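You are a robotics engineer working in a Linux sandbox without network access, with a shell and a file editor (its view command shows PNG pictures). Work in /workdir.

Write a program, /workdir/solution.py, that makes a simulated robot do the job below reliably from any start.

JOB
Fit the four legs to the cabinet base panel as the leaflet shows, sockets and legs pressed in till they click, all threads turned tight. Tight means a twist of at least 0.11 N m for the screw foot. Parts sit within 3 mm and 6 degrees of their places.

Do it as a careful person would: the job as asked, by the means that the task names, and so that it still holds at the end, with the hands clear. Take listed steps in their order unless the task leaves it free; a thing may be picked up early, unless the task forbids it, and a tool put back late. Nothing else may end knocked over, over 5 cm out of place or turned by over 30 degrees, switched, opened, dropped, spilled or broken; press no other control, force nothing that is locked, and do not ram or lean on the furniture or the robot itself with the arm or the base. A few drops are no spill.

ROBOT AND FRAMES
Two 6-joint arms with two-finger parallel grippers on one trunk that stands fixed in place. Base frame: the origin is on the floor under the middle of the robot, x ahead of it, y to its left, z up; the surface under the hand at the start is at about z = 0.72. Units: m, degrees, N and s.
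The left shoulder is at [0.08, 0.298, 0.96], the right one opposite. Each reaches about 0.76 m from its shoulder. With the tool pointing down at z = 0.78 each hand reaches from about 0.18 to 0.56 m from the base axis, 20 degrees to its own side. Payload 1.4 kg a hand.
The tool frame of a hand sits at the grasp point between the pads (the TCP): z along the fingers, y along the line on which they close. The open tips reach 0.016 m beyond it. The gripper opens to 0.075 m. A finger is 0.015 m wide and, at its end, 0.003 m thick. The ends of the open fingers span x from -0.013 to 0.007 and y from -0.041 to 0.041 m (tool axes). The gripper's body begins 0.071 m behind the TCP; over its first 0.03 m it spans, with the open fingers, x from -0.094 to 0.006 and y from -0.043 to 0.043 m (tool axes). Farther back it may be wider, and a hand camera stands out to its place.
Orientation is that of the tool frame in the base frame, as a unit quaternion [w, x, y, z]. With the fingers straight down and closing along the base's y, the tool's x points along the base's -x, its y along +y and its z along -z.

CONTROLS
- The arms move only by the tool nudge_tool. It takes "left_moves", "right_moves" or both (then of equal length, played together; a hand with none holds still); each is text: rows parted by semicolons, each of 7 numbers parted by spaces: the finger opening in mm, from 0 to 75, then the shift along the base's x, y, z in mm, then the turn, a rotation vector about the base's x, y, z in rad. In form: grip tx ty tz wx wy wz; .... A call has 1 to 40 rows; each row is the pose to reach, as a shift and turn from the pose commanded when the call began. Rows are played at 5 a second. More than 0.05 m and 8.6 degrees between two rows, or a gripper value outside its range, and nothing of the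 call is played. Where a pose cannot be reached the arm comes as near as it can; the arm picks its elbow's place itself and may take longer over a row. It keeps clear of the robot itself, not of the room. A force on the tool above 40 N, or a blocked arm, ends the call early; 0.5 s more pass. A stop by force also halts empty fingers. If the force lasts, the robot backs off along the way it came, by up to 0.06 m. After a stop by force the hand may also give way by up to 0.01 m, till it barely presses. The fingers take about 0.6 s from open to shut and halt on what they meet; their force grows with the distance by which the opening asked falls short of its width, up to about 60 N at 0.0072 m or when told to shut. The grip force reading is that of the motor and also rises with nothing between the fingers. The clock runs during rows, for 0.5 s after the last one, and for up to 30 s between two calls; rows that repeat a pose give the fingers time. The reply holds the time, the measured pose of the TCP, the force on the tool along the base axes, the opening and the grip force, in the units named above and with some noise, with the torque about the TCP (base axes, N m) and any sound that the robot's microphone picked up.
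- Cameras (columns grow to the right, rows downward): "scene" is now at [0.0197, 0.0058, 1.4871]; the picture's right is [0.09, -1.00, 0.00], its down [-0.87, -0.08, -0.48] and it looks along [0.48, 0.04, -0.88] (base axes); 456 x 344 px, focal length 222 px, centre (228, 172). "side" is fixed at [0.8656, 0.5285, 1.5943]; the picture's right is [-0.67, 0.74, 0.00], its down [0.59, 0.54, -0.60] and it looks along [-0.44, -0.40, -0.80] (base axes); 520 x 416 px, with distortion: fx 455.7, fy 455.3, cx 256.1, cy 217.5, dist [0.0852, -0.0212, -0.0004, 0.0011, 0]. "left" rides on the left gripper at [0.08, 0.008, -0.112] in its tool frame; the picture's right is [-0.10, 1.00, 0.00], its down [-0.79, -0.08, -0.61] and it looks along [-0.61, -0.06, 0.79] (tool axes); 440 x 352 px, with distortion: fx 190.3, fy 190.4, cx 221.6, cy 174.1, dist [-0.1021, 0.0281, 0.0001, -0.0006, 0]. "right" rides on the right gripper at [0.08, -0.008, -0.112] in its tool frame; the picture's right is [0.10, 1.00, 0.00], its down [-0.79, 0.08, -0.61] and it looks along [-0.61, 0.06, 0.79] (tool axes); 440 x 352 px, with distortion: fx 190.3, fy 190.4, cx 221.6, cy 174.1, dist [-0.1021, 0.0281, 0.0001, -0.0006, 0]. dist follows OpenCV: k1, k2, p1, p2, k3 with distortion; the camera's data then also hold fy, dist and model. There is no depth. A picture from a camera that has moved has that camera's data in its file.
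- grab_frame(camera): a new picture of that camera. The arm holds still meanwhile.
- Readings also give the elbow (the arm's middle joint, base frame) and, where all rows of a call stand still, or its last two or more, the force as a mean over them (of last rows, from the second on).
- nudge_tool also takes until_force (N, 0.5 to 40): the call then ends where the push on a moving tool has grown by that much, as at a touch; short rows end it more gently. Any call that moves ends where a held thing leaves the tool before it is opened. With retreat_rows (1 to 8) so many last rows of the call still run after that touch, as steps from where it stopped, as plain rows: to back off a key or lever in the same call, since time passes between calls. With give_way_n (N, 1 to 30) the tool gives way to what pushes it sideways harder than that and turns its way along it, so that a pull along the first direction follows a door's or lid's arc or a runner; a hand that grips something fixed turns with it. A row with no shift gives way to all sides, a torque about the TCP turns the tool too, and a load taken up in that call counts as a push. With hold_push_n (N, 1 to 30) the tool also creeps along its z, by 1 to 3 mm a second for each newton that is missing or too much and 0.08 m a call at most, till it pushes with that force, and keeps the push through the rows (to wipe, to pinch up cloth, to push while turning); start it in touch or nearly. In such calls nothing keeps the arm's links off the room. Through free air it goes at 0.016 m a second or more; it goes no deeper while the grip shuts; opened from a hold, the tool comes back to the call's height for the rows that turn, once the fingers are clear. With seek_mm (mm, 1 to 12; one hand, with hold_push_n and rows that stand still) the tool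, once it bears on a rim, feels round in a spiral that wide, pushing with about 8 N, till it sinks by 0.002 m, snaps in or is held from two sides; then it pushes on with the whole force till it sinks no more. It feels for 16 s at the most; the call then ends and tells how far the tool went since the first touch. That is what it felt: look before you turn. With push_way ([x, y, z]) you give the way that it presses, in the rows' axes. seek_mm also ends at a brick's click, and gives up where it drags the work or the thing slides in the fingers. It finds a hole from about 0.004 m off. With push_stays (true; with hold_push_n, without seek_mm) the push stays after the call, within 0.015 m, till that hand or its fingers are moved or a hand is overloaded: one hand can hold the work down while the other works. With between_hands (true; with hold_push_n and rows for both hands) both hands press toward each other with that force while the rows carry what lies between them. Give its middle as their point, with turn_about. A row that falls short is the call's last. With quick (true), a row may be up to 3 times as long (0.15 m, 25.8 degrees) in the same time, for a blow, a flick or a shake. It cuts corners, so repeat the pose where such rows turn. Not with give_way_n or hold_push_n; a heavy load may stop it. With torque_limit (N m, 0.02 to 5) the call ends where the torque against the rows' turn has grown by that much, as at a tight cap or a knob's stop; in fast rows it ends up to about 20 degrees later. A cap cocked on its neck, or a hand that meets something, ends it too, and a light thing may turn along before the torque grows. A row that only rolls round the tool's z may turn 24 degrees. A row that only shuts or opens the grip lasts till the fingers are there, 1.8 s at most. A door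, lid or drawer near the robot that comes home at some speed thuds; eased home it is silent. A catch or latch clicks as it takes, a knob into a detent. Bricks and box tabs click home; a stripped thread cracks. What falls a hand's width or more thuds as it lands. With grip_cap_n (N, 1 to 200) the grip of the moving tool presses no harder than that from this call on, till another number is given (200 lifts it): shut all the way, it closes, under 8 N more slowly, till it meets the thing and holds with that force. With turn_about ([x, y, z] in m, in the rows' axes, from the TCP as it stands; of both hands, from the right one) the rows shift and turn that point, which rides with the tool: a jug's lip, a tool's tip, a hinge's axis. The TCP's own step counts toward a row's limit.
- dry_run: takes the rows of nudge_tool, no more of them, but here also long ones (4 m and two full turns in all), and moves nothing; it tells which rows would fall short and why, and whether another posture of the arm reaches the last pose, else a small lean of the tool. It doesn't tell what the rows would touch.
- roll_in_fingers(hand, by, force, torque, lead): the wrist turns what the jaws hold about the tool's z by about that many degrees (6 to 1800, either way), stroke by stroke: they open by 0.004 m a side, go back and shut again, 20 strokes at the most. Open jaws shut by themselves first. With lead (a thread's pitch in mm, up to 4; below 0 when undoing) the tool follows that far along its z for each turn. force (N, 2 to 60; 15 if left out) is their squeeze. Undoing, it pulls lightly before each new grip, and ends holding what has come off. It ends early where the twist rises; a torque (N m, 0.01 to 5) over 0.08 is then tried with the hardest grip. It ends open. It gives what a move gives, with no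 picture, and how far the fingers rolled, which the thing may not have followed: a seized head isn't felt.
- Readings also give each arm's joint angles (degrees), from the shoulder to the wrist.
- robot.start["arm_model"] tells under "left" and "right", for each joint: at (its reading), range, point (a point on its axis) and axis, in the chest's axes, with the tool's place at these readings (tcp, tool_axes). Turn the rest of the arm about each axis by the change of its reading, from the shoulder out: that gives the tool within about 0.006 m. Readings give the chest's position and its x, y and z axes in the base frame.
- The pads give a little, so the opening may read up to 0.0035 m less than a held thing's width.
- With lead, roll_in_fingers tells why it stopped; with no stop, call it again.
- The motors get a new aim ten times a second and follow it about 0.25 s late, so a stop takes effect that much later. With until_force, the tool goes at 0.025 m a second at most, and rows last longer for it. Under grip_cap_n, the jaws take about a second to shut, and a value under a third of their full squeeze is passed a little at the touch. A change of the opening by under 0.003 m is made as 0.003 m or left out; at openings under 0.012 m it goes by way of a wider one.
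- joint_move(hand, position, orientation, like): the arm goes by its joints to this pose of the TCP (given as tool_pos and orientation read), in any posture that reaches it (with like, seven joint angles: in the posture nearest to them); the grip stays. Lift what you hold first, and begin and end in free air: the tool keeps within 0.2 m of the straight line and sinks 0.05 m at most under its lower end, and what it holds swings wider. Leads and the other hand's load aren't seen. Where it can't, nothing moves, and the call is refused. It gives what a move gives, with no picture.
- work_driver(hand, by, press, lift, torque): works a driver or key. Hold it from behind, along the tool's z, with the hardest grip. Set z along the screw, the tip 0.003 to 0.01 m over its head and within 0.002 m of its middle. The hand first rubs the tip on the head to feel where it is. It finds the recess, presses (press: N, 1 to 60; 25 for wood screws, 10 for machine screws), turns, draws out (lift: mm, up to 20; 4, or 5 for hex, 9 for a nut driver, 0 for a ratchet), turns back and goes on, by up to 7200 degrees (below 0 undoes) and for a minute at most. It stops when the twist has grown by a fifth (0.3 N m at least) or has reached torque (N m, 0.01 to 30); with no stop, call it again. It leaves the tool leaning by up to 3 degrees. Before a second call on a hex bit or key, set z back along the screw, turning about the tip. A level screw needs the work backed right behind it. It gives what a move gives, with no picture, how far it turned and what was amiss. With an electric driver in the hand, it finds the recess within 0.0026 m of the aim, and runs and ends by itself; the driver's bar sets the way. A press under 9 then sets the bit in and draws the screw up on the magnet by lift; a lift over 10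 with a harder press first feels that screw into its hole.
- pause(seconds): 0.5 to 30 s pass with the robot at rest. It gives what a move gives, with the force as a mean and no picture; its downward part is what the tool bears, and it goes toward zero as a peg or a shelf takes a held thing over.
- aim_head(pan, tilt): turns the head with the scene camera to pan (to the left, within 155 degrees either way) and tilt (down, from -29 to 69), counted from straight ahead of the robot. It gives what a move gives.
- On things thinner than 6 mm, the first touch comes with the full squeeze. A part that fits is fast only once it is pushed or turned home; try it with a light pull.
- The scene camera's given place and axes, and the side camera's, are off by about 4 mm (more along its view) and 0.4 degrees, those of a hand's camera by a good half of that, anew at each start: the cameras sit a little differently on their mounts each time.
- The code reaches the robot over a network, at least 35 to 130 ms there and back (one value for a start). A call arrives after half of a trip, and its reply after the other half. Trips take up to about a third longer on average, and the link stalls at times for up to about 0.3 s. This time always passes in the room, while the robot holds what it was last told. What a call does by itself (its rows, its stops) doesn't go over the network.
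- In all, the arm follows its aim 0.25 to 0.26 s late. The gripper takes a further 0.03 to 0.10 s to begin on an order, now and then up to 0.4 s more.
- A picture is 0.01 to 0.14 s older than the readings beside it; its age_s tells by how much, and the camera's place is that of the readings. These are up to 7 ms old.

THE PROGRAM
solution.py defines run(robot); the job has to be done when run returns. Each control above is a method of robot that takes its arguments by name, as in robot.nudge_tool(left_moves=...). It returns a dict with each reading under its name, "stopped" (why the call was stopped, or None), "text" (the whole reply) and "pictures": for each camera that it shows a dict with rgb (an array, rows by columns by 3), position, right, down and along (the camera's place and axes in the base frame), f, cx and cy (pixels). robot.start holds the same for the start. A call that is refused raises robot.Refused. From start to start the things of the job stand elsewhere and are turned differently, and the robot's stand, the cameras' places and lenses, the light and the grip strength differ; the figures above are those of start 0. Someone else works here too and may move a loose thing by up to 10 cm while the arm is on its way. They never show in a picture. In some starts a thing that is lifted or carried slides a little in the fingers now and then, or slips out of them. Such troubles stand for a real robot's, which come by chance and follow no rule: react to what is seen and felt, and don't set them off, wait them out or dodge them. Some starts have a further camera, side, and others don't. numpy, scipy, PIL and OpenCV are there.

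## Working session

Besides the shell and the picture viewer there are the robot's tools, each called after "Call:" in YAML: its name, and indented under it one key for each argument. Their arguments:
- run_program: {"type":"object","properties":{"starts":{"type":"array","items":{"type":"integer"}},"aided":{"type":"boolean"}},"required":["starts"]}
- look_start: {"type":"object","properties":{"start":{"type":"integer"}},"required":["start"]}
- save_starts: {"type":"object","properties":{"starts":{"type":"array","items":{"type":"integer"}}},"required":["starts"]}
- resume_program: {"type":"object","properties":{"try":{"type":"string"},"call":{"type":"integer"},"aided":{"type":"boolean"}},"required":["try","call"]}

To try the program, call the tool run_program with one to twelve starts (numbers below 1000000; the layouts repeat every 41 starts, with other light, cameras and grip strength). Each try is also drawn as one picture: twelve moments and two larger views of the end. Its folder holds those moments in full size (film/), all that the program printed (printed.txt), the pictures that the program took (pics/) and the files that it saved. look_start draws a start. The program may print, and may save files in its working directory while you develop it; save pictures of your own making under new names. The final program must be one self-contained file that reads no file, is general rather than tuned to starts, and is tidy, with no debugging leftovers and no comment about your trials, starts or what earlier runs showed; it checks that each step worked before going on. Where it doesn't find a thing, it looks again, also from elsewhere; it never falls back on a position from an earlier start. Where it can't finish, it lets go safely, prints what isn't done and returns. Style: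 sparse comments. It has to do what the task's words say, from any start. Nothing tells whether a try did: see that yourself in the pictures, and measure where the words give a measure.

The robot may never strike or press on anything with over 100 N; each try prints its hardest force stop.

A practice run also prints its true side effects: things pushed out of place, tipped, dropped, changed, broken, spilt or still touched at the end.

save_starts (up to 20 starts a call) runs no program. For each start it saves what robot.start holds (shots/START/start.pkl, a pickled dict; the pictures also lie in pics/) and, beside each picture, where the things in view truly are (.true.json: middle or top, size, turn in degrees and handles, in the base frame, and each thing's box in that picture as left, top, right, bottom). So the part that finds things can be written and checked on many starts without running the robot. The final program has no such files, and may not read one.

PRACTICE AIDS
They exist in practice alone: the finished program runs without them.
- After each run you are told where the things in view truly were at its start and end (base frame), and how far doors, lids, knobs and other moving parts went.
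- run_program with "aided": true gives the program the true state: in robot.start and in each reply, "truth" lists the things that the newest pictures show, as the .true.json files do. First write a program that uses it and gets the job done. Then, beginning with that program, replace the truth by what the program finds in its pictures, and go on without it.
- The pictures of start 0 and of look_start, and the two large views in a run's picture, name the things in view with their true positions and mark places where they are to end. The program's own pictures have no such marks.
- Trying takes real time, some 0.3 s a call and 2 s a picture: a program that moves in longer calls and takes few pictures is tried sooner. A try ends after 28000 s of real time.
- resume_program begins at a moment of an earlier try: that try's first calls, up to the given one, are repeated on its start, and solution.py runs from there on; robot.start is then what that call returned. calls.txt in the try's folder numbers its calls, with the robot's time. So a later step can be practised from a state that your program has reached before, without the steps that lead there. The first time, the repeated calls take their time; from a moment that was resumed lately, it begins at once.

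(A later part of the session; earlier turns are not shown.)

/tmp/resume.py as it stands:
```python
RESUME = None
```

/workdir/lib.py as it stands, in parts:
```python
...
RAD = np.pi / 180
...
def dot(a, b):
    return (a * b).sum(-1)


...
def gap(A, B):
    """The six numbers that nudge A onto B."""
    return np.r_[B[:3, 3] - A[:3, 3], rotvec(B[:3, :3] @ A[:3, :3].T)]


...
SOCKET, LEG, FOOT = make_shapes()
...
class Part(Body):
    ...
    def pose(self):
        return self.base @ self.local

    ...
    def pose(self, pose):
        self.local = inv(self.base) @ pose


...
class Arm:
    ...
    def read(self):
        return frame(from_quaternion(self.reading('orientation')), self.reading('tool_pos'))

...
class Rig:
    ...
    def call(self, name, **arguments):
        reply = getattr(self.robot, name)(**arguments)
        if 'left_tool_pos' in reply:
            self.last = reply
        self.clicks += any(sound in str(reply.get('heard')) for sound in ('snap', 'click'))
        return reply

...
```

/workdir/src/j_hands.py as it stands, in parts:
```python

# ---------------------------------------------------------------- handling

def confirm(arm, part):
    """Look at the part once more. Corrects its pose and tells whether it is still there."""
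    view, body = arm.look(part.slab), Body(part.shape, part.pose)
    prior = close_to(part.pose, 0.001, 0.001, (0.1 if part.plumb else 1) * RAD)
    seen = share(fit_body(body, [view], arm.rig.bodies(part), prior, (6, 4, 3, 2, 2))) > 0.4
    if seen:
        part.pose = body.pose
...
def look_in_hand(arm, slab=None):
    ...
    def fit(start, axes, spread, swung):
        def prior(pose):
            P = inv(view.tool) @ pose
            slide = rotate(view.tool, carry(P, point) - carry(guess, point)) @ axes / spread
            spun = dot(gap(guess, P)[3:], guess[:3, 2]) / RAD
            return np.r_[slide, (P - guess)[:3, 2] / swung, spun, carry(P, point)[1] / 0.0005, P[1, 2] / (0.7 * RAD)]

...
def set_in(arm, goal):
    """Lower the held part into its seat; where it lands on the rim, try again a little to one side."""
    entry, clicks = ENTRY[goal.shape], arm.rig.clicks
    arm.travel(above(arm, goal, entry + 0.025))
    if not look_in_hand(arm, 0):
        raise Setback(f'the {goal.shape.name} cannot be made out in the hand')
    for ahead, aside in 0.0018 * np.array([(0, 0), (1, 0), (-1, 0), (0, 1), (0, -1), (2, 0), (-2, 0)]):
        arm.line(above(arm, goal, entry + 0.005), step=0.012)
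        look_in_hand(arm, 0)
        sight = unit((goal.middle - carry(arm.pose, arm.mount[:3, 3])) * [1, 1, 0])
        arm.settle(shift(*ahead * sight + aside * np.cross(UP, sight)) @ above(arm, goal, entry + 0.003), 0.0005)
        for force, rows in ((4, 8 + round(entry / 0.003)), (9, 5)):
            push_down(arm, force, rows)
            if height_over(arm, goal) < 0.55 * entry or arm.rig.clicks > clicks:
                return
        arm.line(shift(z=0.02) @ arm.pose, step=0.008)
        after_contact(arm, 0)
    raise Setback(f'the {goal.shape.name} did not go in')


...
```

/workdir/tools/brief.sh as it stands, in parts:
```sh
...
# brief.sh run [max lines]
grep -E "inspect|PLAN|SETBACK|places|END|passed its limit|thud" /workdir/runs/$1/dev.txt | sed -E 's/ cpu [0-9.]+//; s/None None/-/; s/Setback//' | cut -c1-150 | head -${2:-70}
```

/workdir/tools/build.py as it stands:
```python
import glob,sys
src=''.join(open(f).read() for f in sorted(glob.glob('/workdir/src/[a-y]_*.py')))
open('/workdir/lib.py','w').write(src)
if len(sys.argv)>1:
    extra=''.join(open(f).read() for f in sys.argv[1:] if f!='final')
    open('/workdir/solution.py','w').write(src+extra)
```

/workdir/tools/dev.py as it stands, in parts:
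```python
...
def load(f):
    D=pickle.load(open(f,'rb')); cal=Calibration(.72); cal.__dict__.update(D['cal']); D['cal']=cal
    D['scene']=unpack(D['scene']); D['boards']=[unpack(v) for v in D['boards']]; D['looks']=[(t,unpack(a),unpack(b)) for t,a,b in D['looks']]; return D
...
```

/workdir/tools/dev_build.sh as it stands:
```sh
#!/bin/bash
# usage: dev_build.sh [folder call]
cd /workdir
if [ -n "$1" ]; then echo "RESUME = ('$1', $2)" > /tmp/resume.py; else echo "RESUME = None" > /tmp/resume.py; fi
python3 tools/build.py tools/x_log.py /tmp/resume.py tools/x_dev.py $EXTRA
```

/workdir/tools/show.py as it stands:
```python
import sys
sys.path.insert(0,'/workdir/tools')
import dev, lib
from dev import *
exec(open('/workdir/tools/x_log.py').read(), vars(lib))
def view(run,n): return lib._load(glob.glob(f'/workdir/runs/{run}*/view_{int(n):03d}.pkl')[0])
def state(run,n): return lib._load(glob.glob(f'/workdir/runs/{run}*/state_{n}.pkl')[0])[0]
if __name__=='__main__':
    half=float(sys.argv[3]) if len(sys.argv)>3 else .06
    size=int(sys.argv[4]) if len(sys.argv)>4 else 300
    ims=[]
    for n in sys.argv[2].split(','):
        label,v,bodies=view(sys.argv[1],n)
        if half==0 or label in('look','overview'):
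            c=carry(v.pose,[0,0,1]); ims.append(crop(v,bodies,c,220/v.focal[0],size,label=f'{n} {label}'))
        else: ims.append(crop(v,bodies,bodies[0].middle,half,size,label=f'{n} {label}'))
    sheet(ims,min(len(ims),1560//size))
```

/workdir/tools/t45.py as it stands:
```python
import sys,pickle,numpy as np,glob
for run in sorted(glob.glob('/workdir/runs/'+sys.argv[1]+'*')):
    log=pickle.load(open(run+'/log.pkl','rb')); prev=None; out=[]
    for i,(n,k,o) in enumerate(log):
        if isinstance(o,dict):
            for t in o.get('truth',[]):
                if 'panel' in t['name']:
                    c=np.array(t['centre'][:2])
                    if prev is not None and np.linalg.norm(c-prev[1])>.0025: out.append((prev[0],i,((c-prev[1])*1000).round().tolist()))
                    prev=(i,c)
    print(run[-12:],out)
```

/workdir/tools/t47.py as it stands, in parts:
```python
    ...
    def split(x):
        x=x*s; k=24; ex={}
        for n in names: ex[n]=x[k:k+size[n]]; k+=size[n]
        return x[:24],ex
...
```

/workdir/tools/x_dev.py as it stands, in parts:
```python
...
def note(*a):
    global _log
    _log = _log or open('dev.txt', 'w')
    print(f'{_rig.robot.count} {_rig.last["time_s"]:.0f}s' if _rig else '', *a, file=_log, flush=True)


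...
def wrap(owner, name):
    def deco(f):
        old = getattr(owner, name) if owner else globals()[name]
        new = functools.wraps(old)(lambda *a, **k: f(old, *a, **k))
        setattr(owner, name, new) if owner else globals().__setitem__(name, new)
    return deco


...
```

```bash
cd /workdir && for r in runs/027_*; do echo "== $r pushes4: $(grep -c 'push 4' $r/dev.txt) push9: $(grep -c 'push 9' $r/dev.txt) inspects: $(grep -c inspect $r/dev.txt) detours: $(grep PLAN $r/dev.txt | grep -c -- '-> None') maxcost: $(grep -oP 'cost \K[0-9.]+' $r/dev.txt | sort -n | tail -1) lean: $(grep -oP 'lean \K[0-9]+' $r/dev.txt | sort -n | tail -1) inhand: $(grep -oP 'in hand \w+ \K[0-9.]+' $r/dev.txt | sort -n | head -2 | xargs) confirm: $(grep -oP 'confirm \w+ \K[0-9.]+' $r/dev.txt | sort -n | head -2 | xargs) thread: $(grep -oP 'thread left \S+ \K[0-9.]+' $r/dev.txt | sort -n | head -2 | xargs)"; grep -E "thud|crack|comes free" $r/dev.txt | cut -c1-200; done; python3 tools/t45.py 027
```

```text
== runs/027_start168 pushes4: 13 push9: 1 inspects: 3 detours: 0 maxcost: 1.31 lean: 18 inhand: 0.54 0.58 confirm: 0.71 0.75 thread: 0.55 0.67
== runs/027_start170 pushes4: 13 push9: 2 inspects: 4 detours: 0 maxcost: 2.07 lean: 18 inhand: 0.65 0.69 confirm: 0.56 0.71 thread: 0.63 0.66
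== runs/027_start173 pushes4: 13 push9: 1 inspects: 3 detours: 0 maxcost: 2.85 lean: 18 inhand: 0.50 0.50 confirm: 0.69 0.74 thread: 0.64 0.65
== runs/027_start175 pushes4: 12 push9: 0 inspects: 4 detours: 1 maxcost: 2.60 lean: 18 inhand: 0.50 0.57 confirm: 0.68 0.69 thread: 0.33 0.63
== runs/027_start179 pushes4: 15 push9: 3 inspects: 4 detours: 0 maxcost: 1.24 lean: 18 inhand: 0.61 0.63 confirm: 0.71 0.75 thread: 0.60 0.63
== runs/027_start182 pushes4: 17 push9: 5 inspects: 4 detours: 1 maxcost: 1.15 lean: 18 inhand: 0.53 0.63 confirm: 0.69 0.70 thread: 0.55 0.63
== runs/027_start183 pushes4: 19 push9: 7 inspects: 3 detours: 0 maxcost: 3.55 lean: 18 inhand: 0.55 0.58 confirm: 0.54 0.68 thread: 0.61 0.65
== runs/027_start185 pushes4: 15 push9: 4 inspects: 3 detours: 0 maxcost: 1.60 lean: 18 inhand: 0.65 0.66 confirm: 0.76 0.79 thread: 0.59 0.68
== runs/027_start189 pushes4: 12 push9: 0 inspects: 5 detours: 0 maxcost: 3.57 lean: 18 inhand: 0.58 0.66 confirm: 0.29 0.56 thread: 0.64 0.65
== runs/027_start192 pushes4: 14 push9: 2 inspects: 3 detours: 0 maxcost: 2.35 lean: 24 inhand: 0.50 0.58 confirm: 0.70 0.73 thread: 0.44 0.61
027_start168 []
027_start170 []
027_start173 []
027_start175 []
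027_start179 []
027_start182 []
027_start183 []
027_start185 []
027_start189 []
027_start192 []
```

```bash
cd /workdir/tools && cat > t51.py <<'E'
from cases import *
import pickle
run=sys.argv[1]; log=pickle.load(open(f'/workdir/runs/{run}/log.pkl','rb'))
for n in map(int,sys.argv[2].split(',')):
    label,v,b=view(run,n); b=b[0]
    T=[t for t in log[n][2].get('truth',[]) if 'socket' in t['name'] and np.linalg.norm(np.array(t['centre'])-b.middle)<.02]
    P=[t['yaw'] for t in log[n][2].get('truth',[]) if 'panel' in t['name']]
    print(n,label,round(np.arctan2(b.pose[1,0],b.pose[0,0])/RAD,1),[(t['yaw'],t['tilt']) for t in T],P)
E
grep inspect ../runs/027_start183/dev.txt; python3 t51.py 027_start183 136,141,146,150,153,168,184,200,217,233,248,262,278,285,290,301; python3 show.py 027_start183 136,141,153,168,248,301 0.05 500
```

```text
29 47s inspect [0.407, -0.196, 0.743] socket[0.408, -0.197, 0.74]/25 0.88 TRUE[ 0.2 -0.4 -0.2] tilt 26 est 25.5
37 67s inspect [0.404, 0.202, 0.743] socket[0.401, 0.199, 0.74]/0 0.73 TRUE[-1.4  0.4  0.3] tilt 0 est 0.0
278 389s inspect [0.335, 0.115, 0.743] socket[0.335, 0.116, 0.74]/0 0.80 TRUE[-1.7 -0.5 -0.4] tilt 0 est 0.0
136 confirm 92.2 [(92.0, 0)] [-92.0]
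141 confirm 92.1 [(92.0, 0)] [-92.0]
146 in hand 92.4 [(93.0, 1)] [-92.0]
150 in hand 88.6 [(89.0, 0)] [-92.0]
153 in hand 88.1 [(88.0, 1)] [-92.0]
168 in hand 89.0 [(93.0, 1)] [-92.0]
184 in hand 89.1 [(92.0, 1)] [-92.0]
200 in hand 88.7 [(90.0, 1)] [-92.0]
217 in hand 88.7 [(90.0, 1)] [-92.0]
233 in hand 88.5 [(89.0, 1)] [-92.0]
248 in hand 88.3 [(89.0, 0)] [-92.0]
262 in hand 0.8 [(1.0, 1)] [-92.0]
278 inspect 0.1 [(0.0, 0)] [-92.0]
285 confirm 0.4 [(0.0, 0)] [-92.0]
290 confirm 0.3 [(0.0, 0)] [-92.0]
301 in hand -92.0 [(-92.0, 0)] [-92.0]
```

View /workdir/v/a.png

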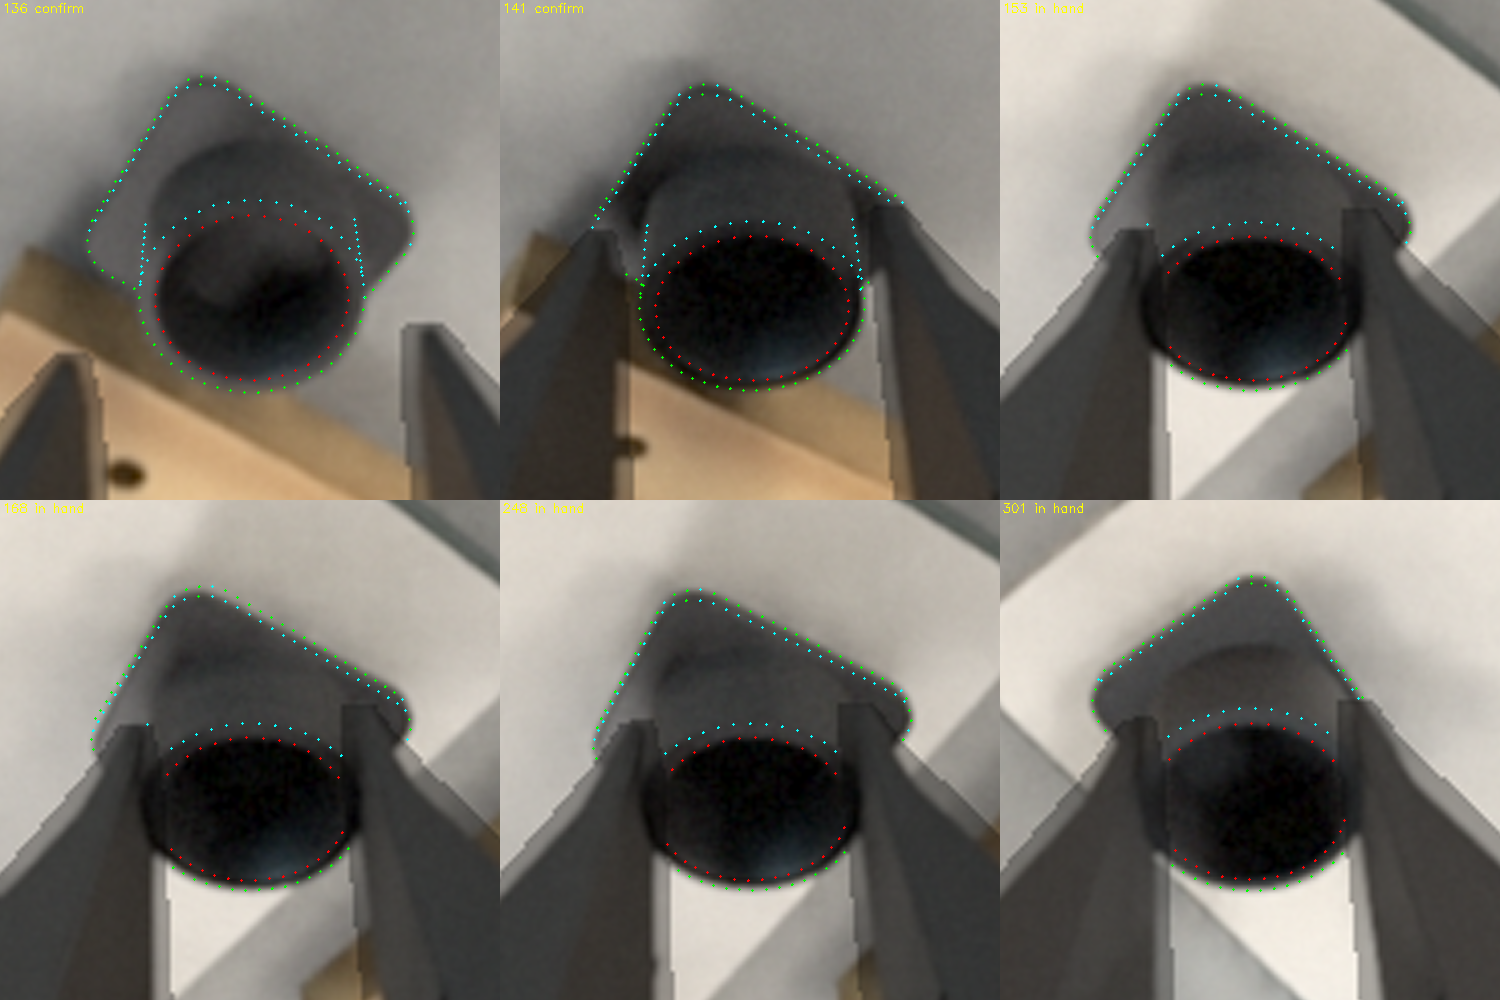

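```bash
cd /workdir && for s in 168 170 173 179 182 185 192; do echo "== $s"; awk '/PLAN/{plan=$0; buf=""; n=0} /in hand|push (4|9)/{buf=buf "\n" $0} /push 9/{n++} /-- state/{if(n){print substr(plan,1,150); m=split(buf,a,"\n"); for(i=4;i<=m;i++) print a[i]}; n=0}' runs/027_start$s/dev.txt | sed -E 's/ [0-2]:[0-9.]+\/[0-9]+//g; s/ F \[.*//; s/ tilt .*//' | cut -c1-170; done
```

```text
== 168
179 291s PLAN right socket[0.339, -0.145, 0.739]/0 -> 1 socket[0.429, -0.176, 0.747]/0 cost 0.00 pitch 0 tool tilts [0, 0] cpu 0.8
205 325s   in hand True 0.77/89 [ 0.  -0.   0.  -0.  -0.   0.1] w 39.4 TRUE[ 1.  -0.9  0.2]
213 336s   push 4  [-0.6 -0.3 13.1] -> [-0.4 -0.2  8.8 -0.2 -0.1  0.3]
215 338s   push 9  [-0.4 -0.2  8.8] -> [-0.4 -1.1  8.6 -0.4 -0.1  0.3]
220 343s   in hand True 0.78/89 [ 0.  0.  0. -0. -0. -0.] w 39.4 TRUE[ 1.1 -0.5  0.5]
228 354s   push 4  [-0.2  2.4 13.2] -> [-0.6  1.   0.1 -0.2  0.3 -0.2]
== 170
280 422s PLAN right leg[0.499, -0.482, 0.768]/0 -> 0 leg[0.548, -0.181, 0.786]/0 cost 0.27 pitch 15 tool tilts [15, 15] cpu 4.3
303 455s   in hand True 0.85/78 [-0.   0.2 -0.1  0.1  0.  -0. ] w 31.2 TRUE[-2.2 -0.8  1.6]
311 466s   push 4  [ 0.2  0.1 24.9] -> [-1.  -0.3 20.7 -0.2  0.2  0.1]
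313 468s   push 9  [-1.  -0.3 20.7] -> [-1.3 -0.1 19.4 -0.3  0.1  0.1]
318 473s   in hand True 0.83/78 [-0.  0. -0.  0.  0. -0.] w 31.2 TRUE[-1.4 -1.5  1.7]
326 484s   push 4  [ 2.7  0.8 26.9] -> [ 2.1  0.9 -1.4  0.1  0.2  0.1]
422 615s PLAN left foot[0.566, 0.321, 0.735]/43 -> 2 foot[0.548, 0.079, 0.835]/0 cost 2.07 pitch 60 tool tilts [18, 60] cpu 4.7
449 654s   in hand True 0.70/45 [-0.3 -0.2 -0.2  0.   0.  -0. ] w 46.0 TRUE[ 1.2 -2.  -1.7]
455 662s   push 4  [-0.  -0.1 13.1] -> [-0.6 -2.   8.8 -1.2 -0.1 -0.6]
458 666s   push 9  [-0.6 -2.   8.8] -> [-0.5 -1.6  2.1 -1.3  0.1 -0.5]
== 173
89 164s PLAN right socket[0.554, -0.254, 0.756]/0 -> 0 socket[0.608, -0.135, 0.748]/0 cost 1.25 pitch 25 tool tilts [25, 25] cpu 2.6
110 197s   in hand True 0.84/96 [ 0.  -0.  -0.   0.   0.   0.1] w 40.3 TRUE[-1.4  0.3  0.2]
115 206s   push 4  [ 0.3  0.2 13.7] -> [0.3 0.3 8.7 0.3 0.1 0.4]
117 209s   push 9  [0.3 0.3 8.7] -> [ 0.6 -0.2  7.7  0.3  0.1  0.4]
122 215s   in hand True 0.88/96 [-0.   0.  -0.   0.   0.   0.1] w 40.3 TRUE[-1.4 -0.1 -0.5]
130 228s   push 4  [ 1.9  0.7 14.5] -> [ 1.1 -0.  -0.4 -0.2 -0.1 -0.1]
== 179
137 247s PLAN left socket[0.343, 0.17, 0.74]/0 -> 3 socket[0.429, 0.084, 0.748]/0 cost 0.00 pitch 0 tool tilts [0, 0] cpu 2.5
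163 284s   in hand True 0.86/92 [-0. -0.  0. -0. -0.  0.] w 39.2 TRUE[-2.6  0.2  0.6]
168 291s   push 4  [-0.1 -0.2 13.4] -> [ 0.3  0.2  8.8 -0.   0.2 -0.1]
170 293s   push 9  [0.3 0.2 8.8] -> [ 0.   0.2  8.3  0.1  0.1 -0.1]
175 298s   in hand True 0.86/92 [-0. -0.  0. -0. -0. -0.] w 39.2 TRUE[-2.3  0.  -0.2]
183 308s   push 4  [-1.  -1.8 12.8] -> [-0.9 -1.3  9.3 -0.1 -0.   0.3]
185 311s   push 9  [-0.9 -1.3  9.3] -> [-0.9 -1.3  8.4  0.2 -0.1  0.1]
190 316s   in hand True 0.86/92 [-0.  -0.   0.  -0.  -0.  -0.1] w 39.2 TRUE[-2.   0.5  0.2]
198 326s   push 4  [ 1.8  0.8 13.6] -> [1.  1.8 9.3 0.3 0.3 0. ]
200 329s   push 9  [1.  1.8 9.3] -> [1.1 1.9 8.8 0.5 0.2 0. ]
205 334s   in hand True 0.87/92 [-0.  0.  0. -0. -0. -0.] w 39.2 TRUE[-1.6  1.1  0.4]
209 340s   push 4  [ 1.9 -1.  13.5] -> [ 2.2 -0.8  0.2 -0.1  0.   0.1]
== 182
42 88s PLAN right socket[0.508, -0.251, 0.756]/0 -> 0 socket[0.553, -0.124, 0.748]/0 cost 0.65 pitch 0 tool tilts [0, 0] cpu 6.4
73 138s   in hand True 0.82/101 [-0.  -0.   0.   0.  -0.  -0.1] w 40.3 TRUE[ 2.  -2.3  0.4]
77 145s   push 4  [-0.2  0.1 14.1] -> [ 0.3 -0.4  8.6  0.1 -0.1 -0. ]
79 148s   push 9  [ 0.3 -0.4  8.6] -> [-0.2 -0.1  7.7 -0.  -0.2 -0. ]
84 154s   in hand True 0.81/101 [-0.   0.   0.1  0.  -0.  -0.1] w 40.3 TRUE[ 2.5 -2.2  0.3]
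93 168s   push 4  [-1.9  0.8 11.6] -> [-2.1  0.7  8.3 -0.2  0.  -0.2]
95 171s   push 9  [-2.1  0.7  8.3] -> [-2.   0.5  7.5 -0.3  0.1 -0.3]
100 177s   in hand True 0.84/101 [-0. -0.  0.  0. -0. -0.] w 40.3 TRUE[ 2.  -1.9  0.9]
109 191s   push 4  [ 1.5 -1.1 14.2] -> [ 1.3 -1.1  8.  -0.2  0.2  0.1]
111 194s   push 9  [ 1.3 -1.1  8. ] -> [ 1.2 -2.   7.4 -0.2  0.1 -0.1]
116 200s   in hand True 0.82/100 [-0.  0.  0.  0. -0. -0.] w 40.3 TRUE[ 1.7 -2.3  0.5]
120 208s   push 4  [-1.2 -1.7 13.4] -> [-1.  -2.2  7.9  0.  -0.1 -0.1]
122 211s   push 9  [-1.  -2.2  7.9] -> [-1.  -2.5  7.3 -0.1 -0.2 -0.1]
127 217s   in hand True 0.82/100 [-0.  -0.   0.  -0.  -0.1 -0. ] w 40.3 TRUE[ 2.5 -1.8  0.9]
135 229s   push 4  [ 1.4  1.7 13.4] -> [ 0.5  0.8  8.4  0.   0.1 -0.1]
137 232s   push 9  [0.5 0.8 8.4] -> [ 0.4  0.6  7.3 -0.2  0.1 -0.1]
142 238s   in hand True 0.82/100 [-0.  -0.   0.  -0.  -0.1 -0.1] w 40.3 TRUE[ 2.8 -2.3  1.1]
151 252s   push 4  [-2.   2.6 14.1] -> [-2.2  2.3 -0.7 -0.1  0.1 -0.2]
== 185
88 164s PLAN right socket[0.532, -0.302, 0.754]/14 -> 0 socket[0.552, -0.228, 0.748]/0 cost 0.29 pitch 5 tool tilts [14, 5] cpu 4.7
121 212s   in hand True 0.89/93 [-0.  0.  0. -0.  0.  0.] w 40.3 TRUE[1.6 1.9 0. ]
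129 222s   push 4  [-0.6  0.  13.1] -> [ 0.9  0.2  9.3 -0.  -0.2  0.1]
131 225s   push 9  [0.9 0.2 9.3] -> [ 0.8 -0.3  8.3 -0.  -0.2  0.1]
137 231s   in hand True 0.86/93 [ 0.   0.   0.   0.  -0.1  0.1] w 40.3 TRUE[ 1.7  1.5 -0.2]
145 241s   push 4  [ 0.1  1.6 14.7] -> [-0.2  1.6  8.9 -0.1 -0.3  0.1]
147 244s   push 9  [-0.2  1.6  8.9] -> [-0.6  1.9  8.1 -0.1 -0.3  0.1]
153 250s   in hand True 0.86/93 [-0.   0.  -0.   0.  -0.1  0.1] w 40.3 TRUE[ 1.3  1.5 -0.2]
162 261s   push 4  [ 0.7 -1.  13.5] -> [ 1.9 -1.4  8.9 -0.1 -0.3  0.2]
164 264s   push 9  [ 1.9 -1.4  8.9] -> [ 1.7 -1.5  8.1 -0.1 -0.1  0.2]
169 269s   in hand True 0.90/93 [-0. -0.  0. -0. -0. -0.] w 40.3 TRUE[1.9 2.2 0.5]
175 277s   push 4  [-1.8 -0.6 13.7] -> [-1.6 -1.4 -0.4 -0.2 -0.2 -0.3]
229 359s PLAN right socket[0.376, -0.282, 0.746]/35 -> 1 socket[0.43, -0.229, 0.748]/0 cost 0.31 pitch -15 tool tilts [20, 15] cpu 0.7
254 393s   in hand True 0.82/94 [-0.   0.   0.   0.  -0.1 -0.1] w 40.3 TRUE[ 2.2  1.8 -0.6]
258 399s   push 4  [-0.3  0.1 13. ] -> [ 0.3 -0.2  9.6 -0.4  0.1 -0.2]
260 402s   push 9  [ 0.3 -0.2  9.6] -> [-0.4 -2.6  0.4 -1.1  0.2 -0.2]
== 192
133 228s PLAN left socket[0.403, 0.096, 0.741]/36 -> 3 socket[0.471, 0.029, 0.747]/0 cost 0.67 pitch -10 tool tilts [29, 10] cpu 2.3
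159 266s   in hand True 0.82/112 [-0.   0.   0.   0.  -0.   0.1] w 40.7 TRUE[-1.1 -3.2 -0.4]
167 276s   push 4  [ 0.6 -0.1 14.6] -> [ 0.9  0.6 10.2  0.3 -0.5  0.2]
169 278s   push 9  [ 0.9  0.6 10.2] -> [ 0.9  1.1  9.4  0.5 -0.6  0.1]
175 284s   in hand True 0.83/112 [-0.  0.  0.  0. -0.  0.] w 40.7 TRUE[-1.7 -2.9 -0.7]
183 293s   push 4  [-1.9 -0.2 12.3] -> [-1.6 -0.3 10.2  0.2 -0.3 -0.1]
185 296s   push 9  [-1.6 -0.3 10.2] -> [-1.9 -0.4  9.3  0.5 -0.3 -0.1]
190 301s   in hand True 0.81/112 [-0.  0.  0.  0. -0.  0.] w 40.7 TRUE[-1.6 -3.4 -1.1]
197 310s   push 4  [ 1.7  0.7 13.2] -> [ 1.1  2.8  1.   0.3  0.3 -0.1]
```

```bash
cd /workdir; grep -n -B3 -A8 -E "confirm \w+ 0.29" runs/027_start189/dev.txt | cut -c1-200; grep -n -B6 -A2 -E "thread left \S+ 0.(33|44)" runs/027_start1{75,92}/dev.txt | cut -c1-220
```

```text
108-407 626s -- state 407 real 812
109-407 626s PLAN right foot[0.475, -0.292, 0.742]/0 -> 0 foot[0.603, -0.079, 0.833]/0 cost 3.57 pitch 55 tool tilts [55, 55] cpu 3.5
110-415 645s   confirm True 0.67/57 [ 0.  -0.6 -0.4  0.  -0.   0.2] TRUE[ 0.3 -1.5  1.3] tilt 0 est 0.0
111:426 658s   confirm False 0.29/40 [-0.4 -0.1 -0.1 -0.  -0.   0. ] TRUE[ 0.1 -1.3  1.3] tilt 0 est 0.0
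112-438 671s   look 0:0.85/157 1:0.44/49 2:0.71/103
113-438 671s   in hand True 0.75/42 [-1.6  0.1 -1.1 -0.1 -6.   0.1] w 45.0 0:0.85/157 1:0.44/49 2:0.71/103 TRUE[-0.8 -4.4 -0.9] tilt 6 est 0.4
114-441 676s   in hand True 0.75/42 [ 0. -0.  0.  0. -0. -0.] w 45.0 0:0.85/180 TRUE[-3.5 -1.6 -0.6] tilt 6 est 0.2
115-444 679s   in hand True 0.78/42 [ 0.1  0.1  0.   0.  -0.   0. ] w 45.0 0:0.83/181 TRUE[-3.3 -1.6 -0.4] tilt 6 est 0.1
116-452 689s   push 4  [ 0.1  0.2 14.1] -> [ 3.5  1.7  1.2  0.2 -1.  -0.1] F [-4.3 -2.   5.8]
117-456 694s -- state 456 real 892
118-456 694s STROKE right [ 45. 295.  85.]
119-460 700s   thread left 1006 0.64
runs/027_start175/dev.txt-157-819 1255s   twist 875 by 125.0 False M [ 0.13 -0.15  0.1 ] F [-5.4 -2.  -0.7] w 46.4 panel [529.3 -52.1  90.1] [([0.593, -0.184, 0.827], -26.0, 0)] [array([-0.9, -0.3,  0. ])]
runs/027_start175/dev.txt-158-830 1277s   twist 1000 by 124.7 False M [ 0.03 -0.17  0.03] F [-4.7 -1.7 -0.5] w 45.6 panel [529.4 -52.6  90.2] [([0.594, -0.185, 0.826], -152.0, 0)] [array([-1.3,  0.7,  0. ])]
runs/027_start175/dev.txt-159-842 1303s   ! {'torque_limit': 0.2} stopped in row 23 (right hand): the torque grew by the amount asked; the commanded pose is now the measured on None [3.7, 1.8, 1.0]
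runs/027_start175/dev.txt-160-843 1304s   twist 1080 by 79.8 True M [-0.03  0.11 -0.09] F [2.8 0.3 0.9] w 45.6 panel [529.4 -52.7  90.2] [([0.593, -0.185, 0.825], 131.0, 0)] [array([-1.3,  0.7,  0. ])]
runs/027_start175/dev.txt-161-844 1306s   ! {'torque_limit': 0.1} stopped in row 4 (right hand): the torque grew by the amount asked; the commanded pose is now the measured one None [2.2, 1.8, -0.3]
runs/027_start175/dev.txt-162-845 1307s   twist 1080 by 0.3 True M [ 0.02  0.11 -0.01] F [ 1.6  0.3 -0.9] w 45.6 panel [529.4 -52.7  90.2] [([0.593, -0.185, 0.825], 130.0, 0)] []
runs/027_start175/dev.txt:163:848 1309s   thread left -152 0.33
runs/027_start175/dev.txt-164-850 1312s -- state 850 real 1510
runs/027_start175/dev.txt-165-850 1312s PLAN left foot[0.464, 0.296, 0.744]/0 -> 3 foot[0.466, 0.077, 0.835]/0 cost 0.54 pitch 0 tool tilts [0, 0] cpu 1.9
--
runs/027_start192/dev.txt-162-815 1246s   twist 871 by 123.9 False M [-0.06  0.23  0.05] F [-4.9 -2.7 -0.7] w 45.6 panel [ 539.1 -100.9   90.6] [([0.606, -0.226, 0.827], -7.0, 0)] [array([0.6, 0.3, 0. ])]
runs/027_start192/dev.txt-163-830 1271s   twist 996 by 124.6 False M [ 0.03 -0.06  0.06] F [-6.2 -2.6 -0.1] w 45.6 panel [ 538.9 -101.1   90.6] [([0.606, -0.226, 0.826], -131.0, 0)] [array([0.6, 0.7, 0. ])]
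runs/027_start192/dev.txt-164-841 1295s   ! {'torque_limit': 0.2} stopped in row 24 (right hand): the torque grew by the amount asked; the commanded pose is now the measured on None [5.4, 1.5, 2.0]
runs/027_start192/dev.txt-165-842 1296s   twist 1083 by 87.2 True M [-0.05  0.13 -0.16] F [2.8 0.9 0.7] w 46.0 panel [ 539.  -100.8   90.6] [([0.605, -0.226, 0.825], 144.0, 0)] [array([0.8, 0.4, 0. ])]
runs/027_start192/dev.txt-166-843 1297s   ! {'torque_limit': 0.1} stopped in row 4 (right hand): the torque grew by the amount asked; the commanded pose is now the measured one None [3.6, 0.2, 1.7]
runs/027_start192/dev.txt-167-844 1298s   twist 1084 by 0.8 True M [0.12 0.06 0.  ] F [3.  0.4 1. ] w 46.0 panel [ 539.  -100.8   90.6] [([0.605, -0.226, 0.825], 143.0, 0)] []
runs/027_start192/dev.txt:168:847 1300s   thread left -60 0.44
runs/027_start192/dev.txt-169-849 1303s -- state 849 real 1536
runs/027_start192/dev.txt-170-849 1303s PLAN left foot[0.464, 0.242, 0.744]/0 -> 3 foot[0.475, 0.028, 0.834]/0 cost 0.84 pitch -10 tool tilts [10, 10] cpu 1.7
```

```bash
cd /workdir && python3 - <<'E'
p='src/j_hands.py'; s=open(p).read()
s=s.replace("spun = dot(gap(guess, P)[3:], guess[:3, 2]) / RAD","spun = dot(gap(guess, P)[3:], guess[:3, 2]) / (2.5 * RAD)")
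s=s.replace("    for ahead, aside in 0.0018 * np.array([(0, 0), (1, 0), (-1, 0), (0, 1), (0, -1), (2, 0), (-2, 0)]):\n","    for ahead, aside in FEELING:\n")
s=s.replace('''# ---------------------------------------------------------------- handling

''','''# ---------------------------------------------------------------- handling

# Where to try a part that lands on the rim: along the camera's line of sight, and across it.
FEELING = 0.0018 * np.array([(0, 0), (1, 0), (-1, 0), (0, 1), (0, -1), (0, 0), (2, 0), (-2, 0),
                             (1.2, 1), (-1.2, -1), (1.2, -1), (-1.2, 1)])


''')
open(p,'w').write(s)
E
grep -H SETBACK runs/0{19,20,21,22,23}_*/dev.txt | cut -c1-170; grep -H -E "thud|crack" runs/0{19,20,21,22,23,27}_*/dev.txt | cut -c1-200
```

```text
runs/020_start125/dev.txt:456 832s SETBACK Setback('the foot does not get tight')
runs/020_start125/dev.txt:459 840s SETBACK Setback('the right hand stopped on its way (None)')
runs/020_start125/dev.txt:515 959s SETBACK Setback('the panel is not where it was')
runs/020_start125/dev.txt:516 966s SETBACK Setback('the right hand stopped on its way (None)')
runs/020_start125/dev.txt:517 967s SETBACK Setback('the right hand stopped on its way (stopped in row 2 (right hand): the force on the tool passed its limit at 48 N (the 
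runs/020_start125/dev.txt:518 969s SETBACK Setback('the right hand stopped on its way (stopped in row 5 (right hand): the force on the tool passed its limit at 50 N (the 
runs/020_start125/dev.txt:519 971s SETBACK Setback('the right hand stopped on its way (stopped in row 6 (right hand): the force on the tool passed its limit at 46 N (the 
runs/020_start140/dev.txt:158 322s SETBACK Setback('the leg slipped out of the fingers')
runs/020_start140/dev.txt:387 729s SETBACK Setback('the foot is not where it was seen')
runs/020_start140/dev.txt:565 1113s SETBACK Setback('the foot cannot be made out in the hand')
runs/020_start140/dev.txt:567 1115s SETBACK Setback('the foot cannot be made out in the hand')
runs/020_start140/dev.txt:569 1117s SETBACK Setback('the foot cannot be made out in the hand')
runs/020_start140/dev.txt:571 1119s SETBACK Setback('the foot cannot be made out in the hand')
runs/020_start140/dev.txt:573 1122s SETBACK Setback('the foot cannot be made out in the hand')
runs/020_start143/dev.txt:105 232s SETBACK Setback('the socket did not go in')
runs/020_start143/dev.txt:341 638s SETBACK Setback('the foot is not where it was seen')
runs/020_start145/dev.txt:86 216s SETBACK Setback('the socket is not where it was seen')
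runs/020_start152/dev.txt:327 639s SETBACK Setback('the foot does not get tight')
runs/020_start152/dev.txt:381 750s SETBACK Setback('the panel is not where it was')
runs/020_start152/dev.txt:383 761s SETBACK Setback('the left hand stopped on its way (stopped in row 16 (left hand): the force on the tool passed its limit at 49 N (the r
runs/020_start152/dev.txt:384 762s SETBACK Setback('the left hand stopped on its way (stopped in row 3 (left hand): the force on the tool passed its limit at 53 N (the re
runs/020_start152/dev.txt:385 764s SETBACK Setback('the left hand stopped on its way (stopped in row 3 (left hand): the force on the tool passed its limit at 49 N (the re
runs/020_start152/dev.txt:386 766s SETBACK Setback('the left hand stopped on its way (stopped in row 3 (left hand): the force on the tool passed its limit at 49 N (the re
runs/020_start152/dev.txt:387 768s SETBACK Setback('the left hand stopped on its way (stopped in row 3 (left hand): the force on the tool passed its limit at 55 N (the re
runs/020_start157/dev.txt:182 469s SETBACK Setback('the fingers did not close on the socket as they should')
runs/020_start161/dev.txt:196 407s SETBACK Setback('no leg can be brought to its place')
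runs/020_start161/dev.txt:205 433s SETBACK Setback('no leg can be brought to its place')
runs/020_start161/dev.txt:213 458s SETBACK Setback('no leg can be brought to its place')
runs/020_start161/dev.txt:221 483s SETBACK Setback('no leg can be brought to its place')
runs/020_start161/dev.txt:244 548s SETBACK Setback('no leg can be brought to its place')
runs/020_start161/dev.txt:252 572s SETBACK Setback('no leg can be brought to its place')
runs/020_start161/dev.txt:260 597s SETBACK Setback('no leg can be brought to its place')
runs/022_start125/dev.txt:525 971s SETBACK Setback('the foot is in its seat already')
runs/022_start125/dev.txt:687 1233s SETBACK Setback('the foot does not get tight')
runs/023_start125/dev.txt:385 594s SETBACK Setback('the leg is not where it was seen')
runs/023_start152/dev.txt:469 720s SETBACK Setback('the leg is not where it was seen')
runs/023_start162/dev.txt:380 538s SETBACK Setback('no leg can be brought to its place')
runs/023_start162/dev.txt:395 568s SETBACK Setback('no leg can be brought to its place')
runs/020_start125/dev.txt:520 974s   ! {} None thud, thud, thud [2.0, -0.8, -10.1]
```

```bash
cd /workdir && cat > /tmp/faults.py <<'E'


PATIENCE = 14
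_count, _rng = {}, [None]


def _due(key, n):
    _count[key] = _count.get(key, 0) + 1
    return _count[key] == n


def _fool(rig, i, far):
    if _rng[0] is None:
        _rng[0] = np.random.default_rng(int(abs(rig.calibration.x[1]) * 1e6))
    a = _rng[0].uniform(0.5, 1.5) * np.pi
    d = [far * np.cos(a), far * np.sin(a), _rng[0].uniform(-15, 15) * RAD]
    rig.calibration.x[1 + 3 * i:4 + 3 * i] += d
    note('FAULT slab', i, np.round(d, 3).tolist())


@wrap(None, 'set_in')
def _(old, arm, goal):
    name = goal.shape.name
    if _due(('in', name), {'socket': 2, 'leg': 3, 'foot': 0}[name]):
        _fool(arm.rig, 0, {'socket': 0.07, 'leg': 0.04}[name])
    if _due(('drop', name), {'socket': 4, 'leg': 0, 'foot': 3}[name]):
        note('FAULT drop')
        arm.rig.call('nudge_tool', **{arm.side + '_moves': '70 0 0 0 0 0 0; 70 0 0 0 0 0 0; 70 0 0 0 0 0 0'})
        arm.rig.call('nudge_tool', **{arm.side + '_moves': '70 0 0 20 0 0 0; 0 0 0 40 0 0 0; 0 0 0 40 0 0 0; 0 0 0 40 0 0 0; 0 0 0 40 0 0 0'})
    old(arm, goal)


@wrap(None, 'take')
def _(old, arm, part, hold):
    if part.slab in (1, 2) and part.shape is LEG and _due('take', 1):
        _fool(arm.rig, part.slab, 0.035)
    old(arm, part, hold)


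@wrap(None, 'screw_tight')
def _(old, rig, foot):
    if _due('screw', 2):
        _fool(rig, 0, 0.03)
    old(rig, foot)
E
EXTRA=/tmp/faults.py tools/dev_build.sh
```

```text
(no output)
```

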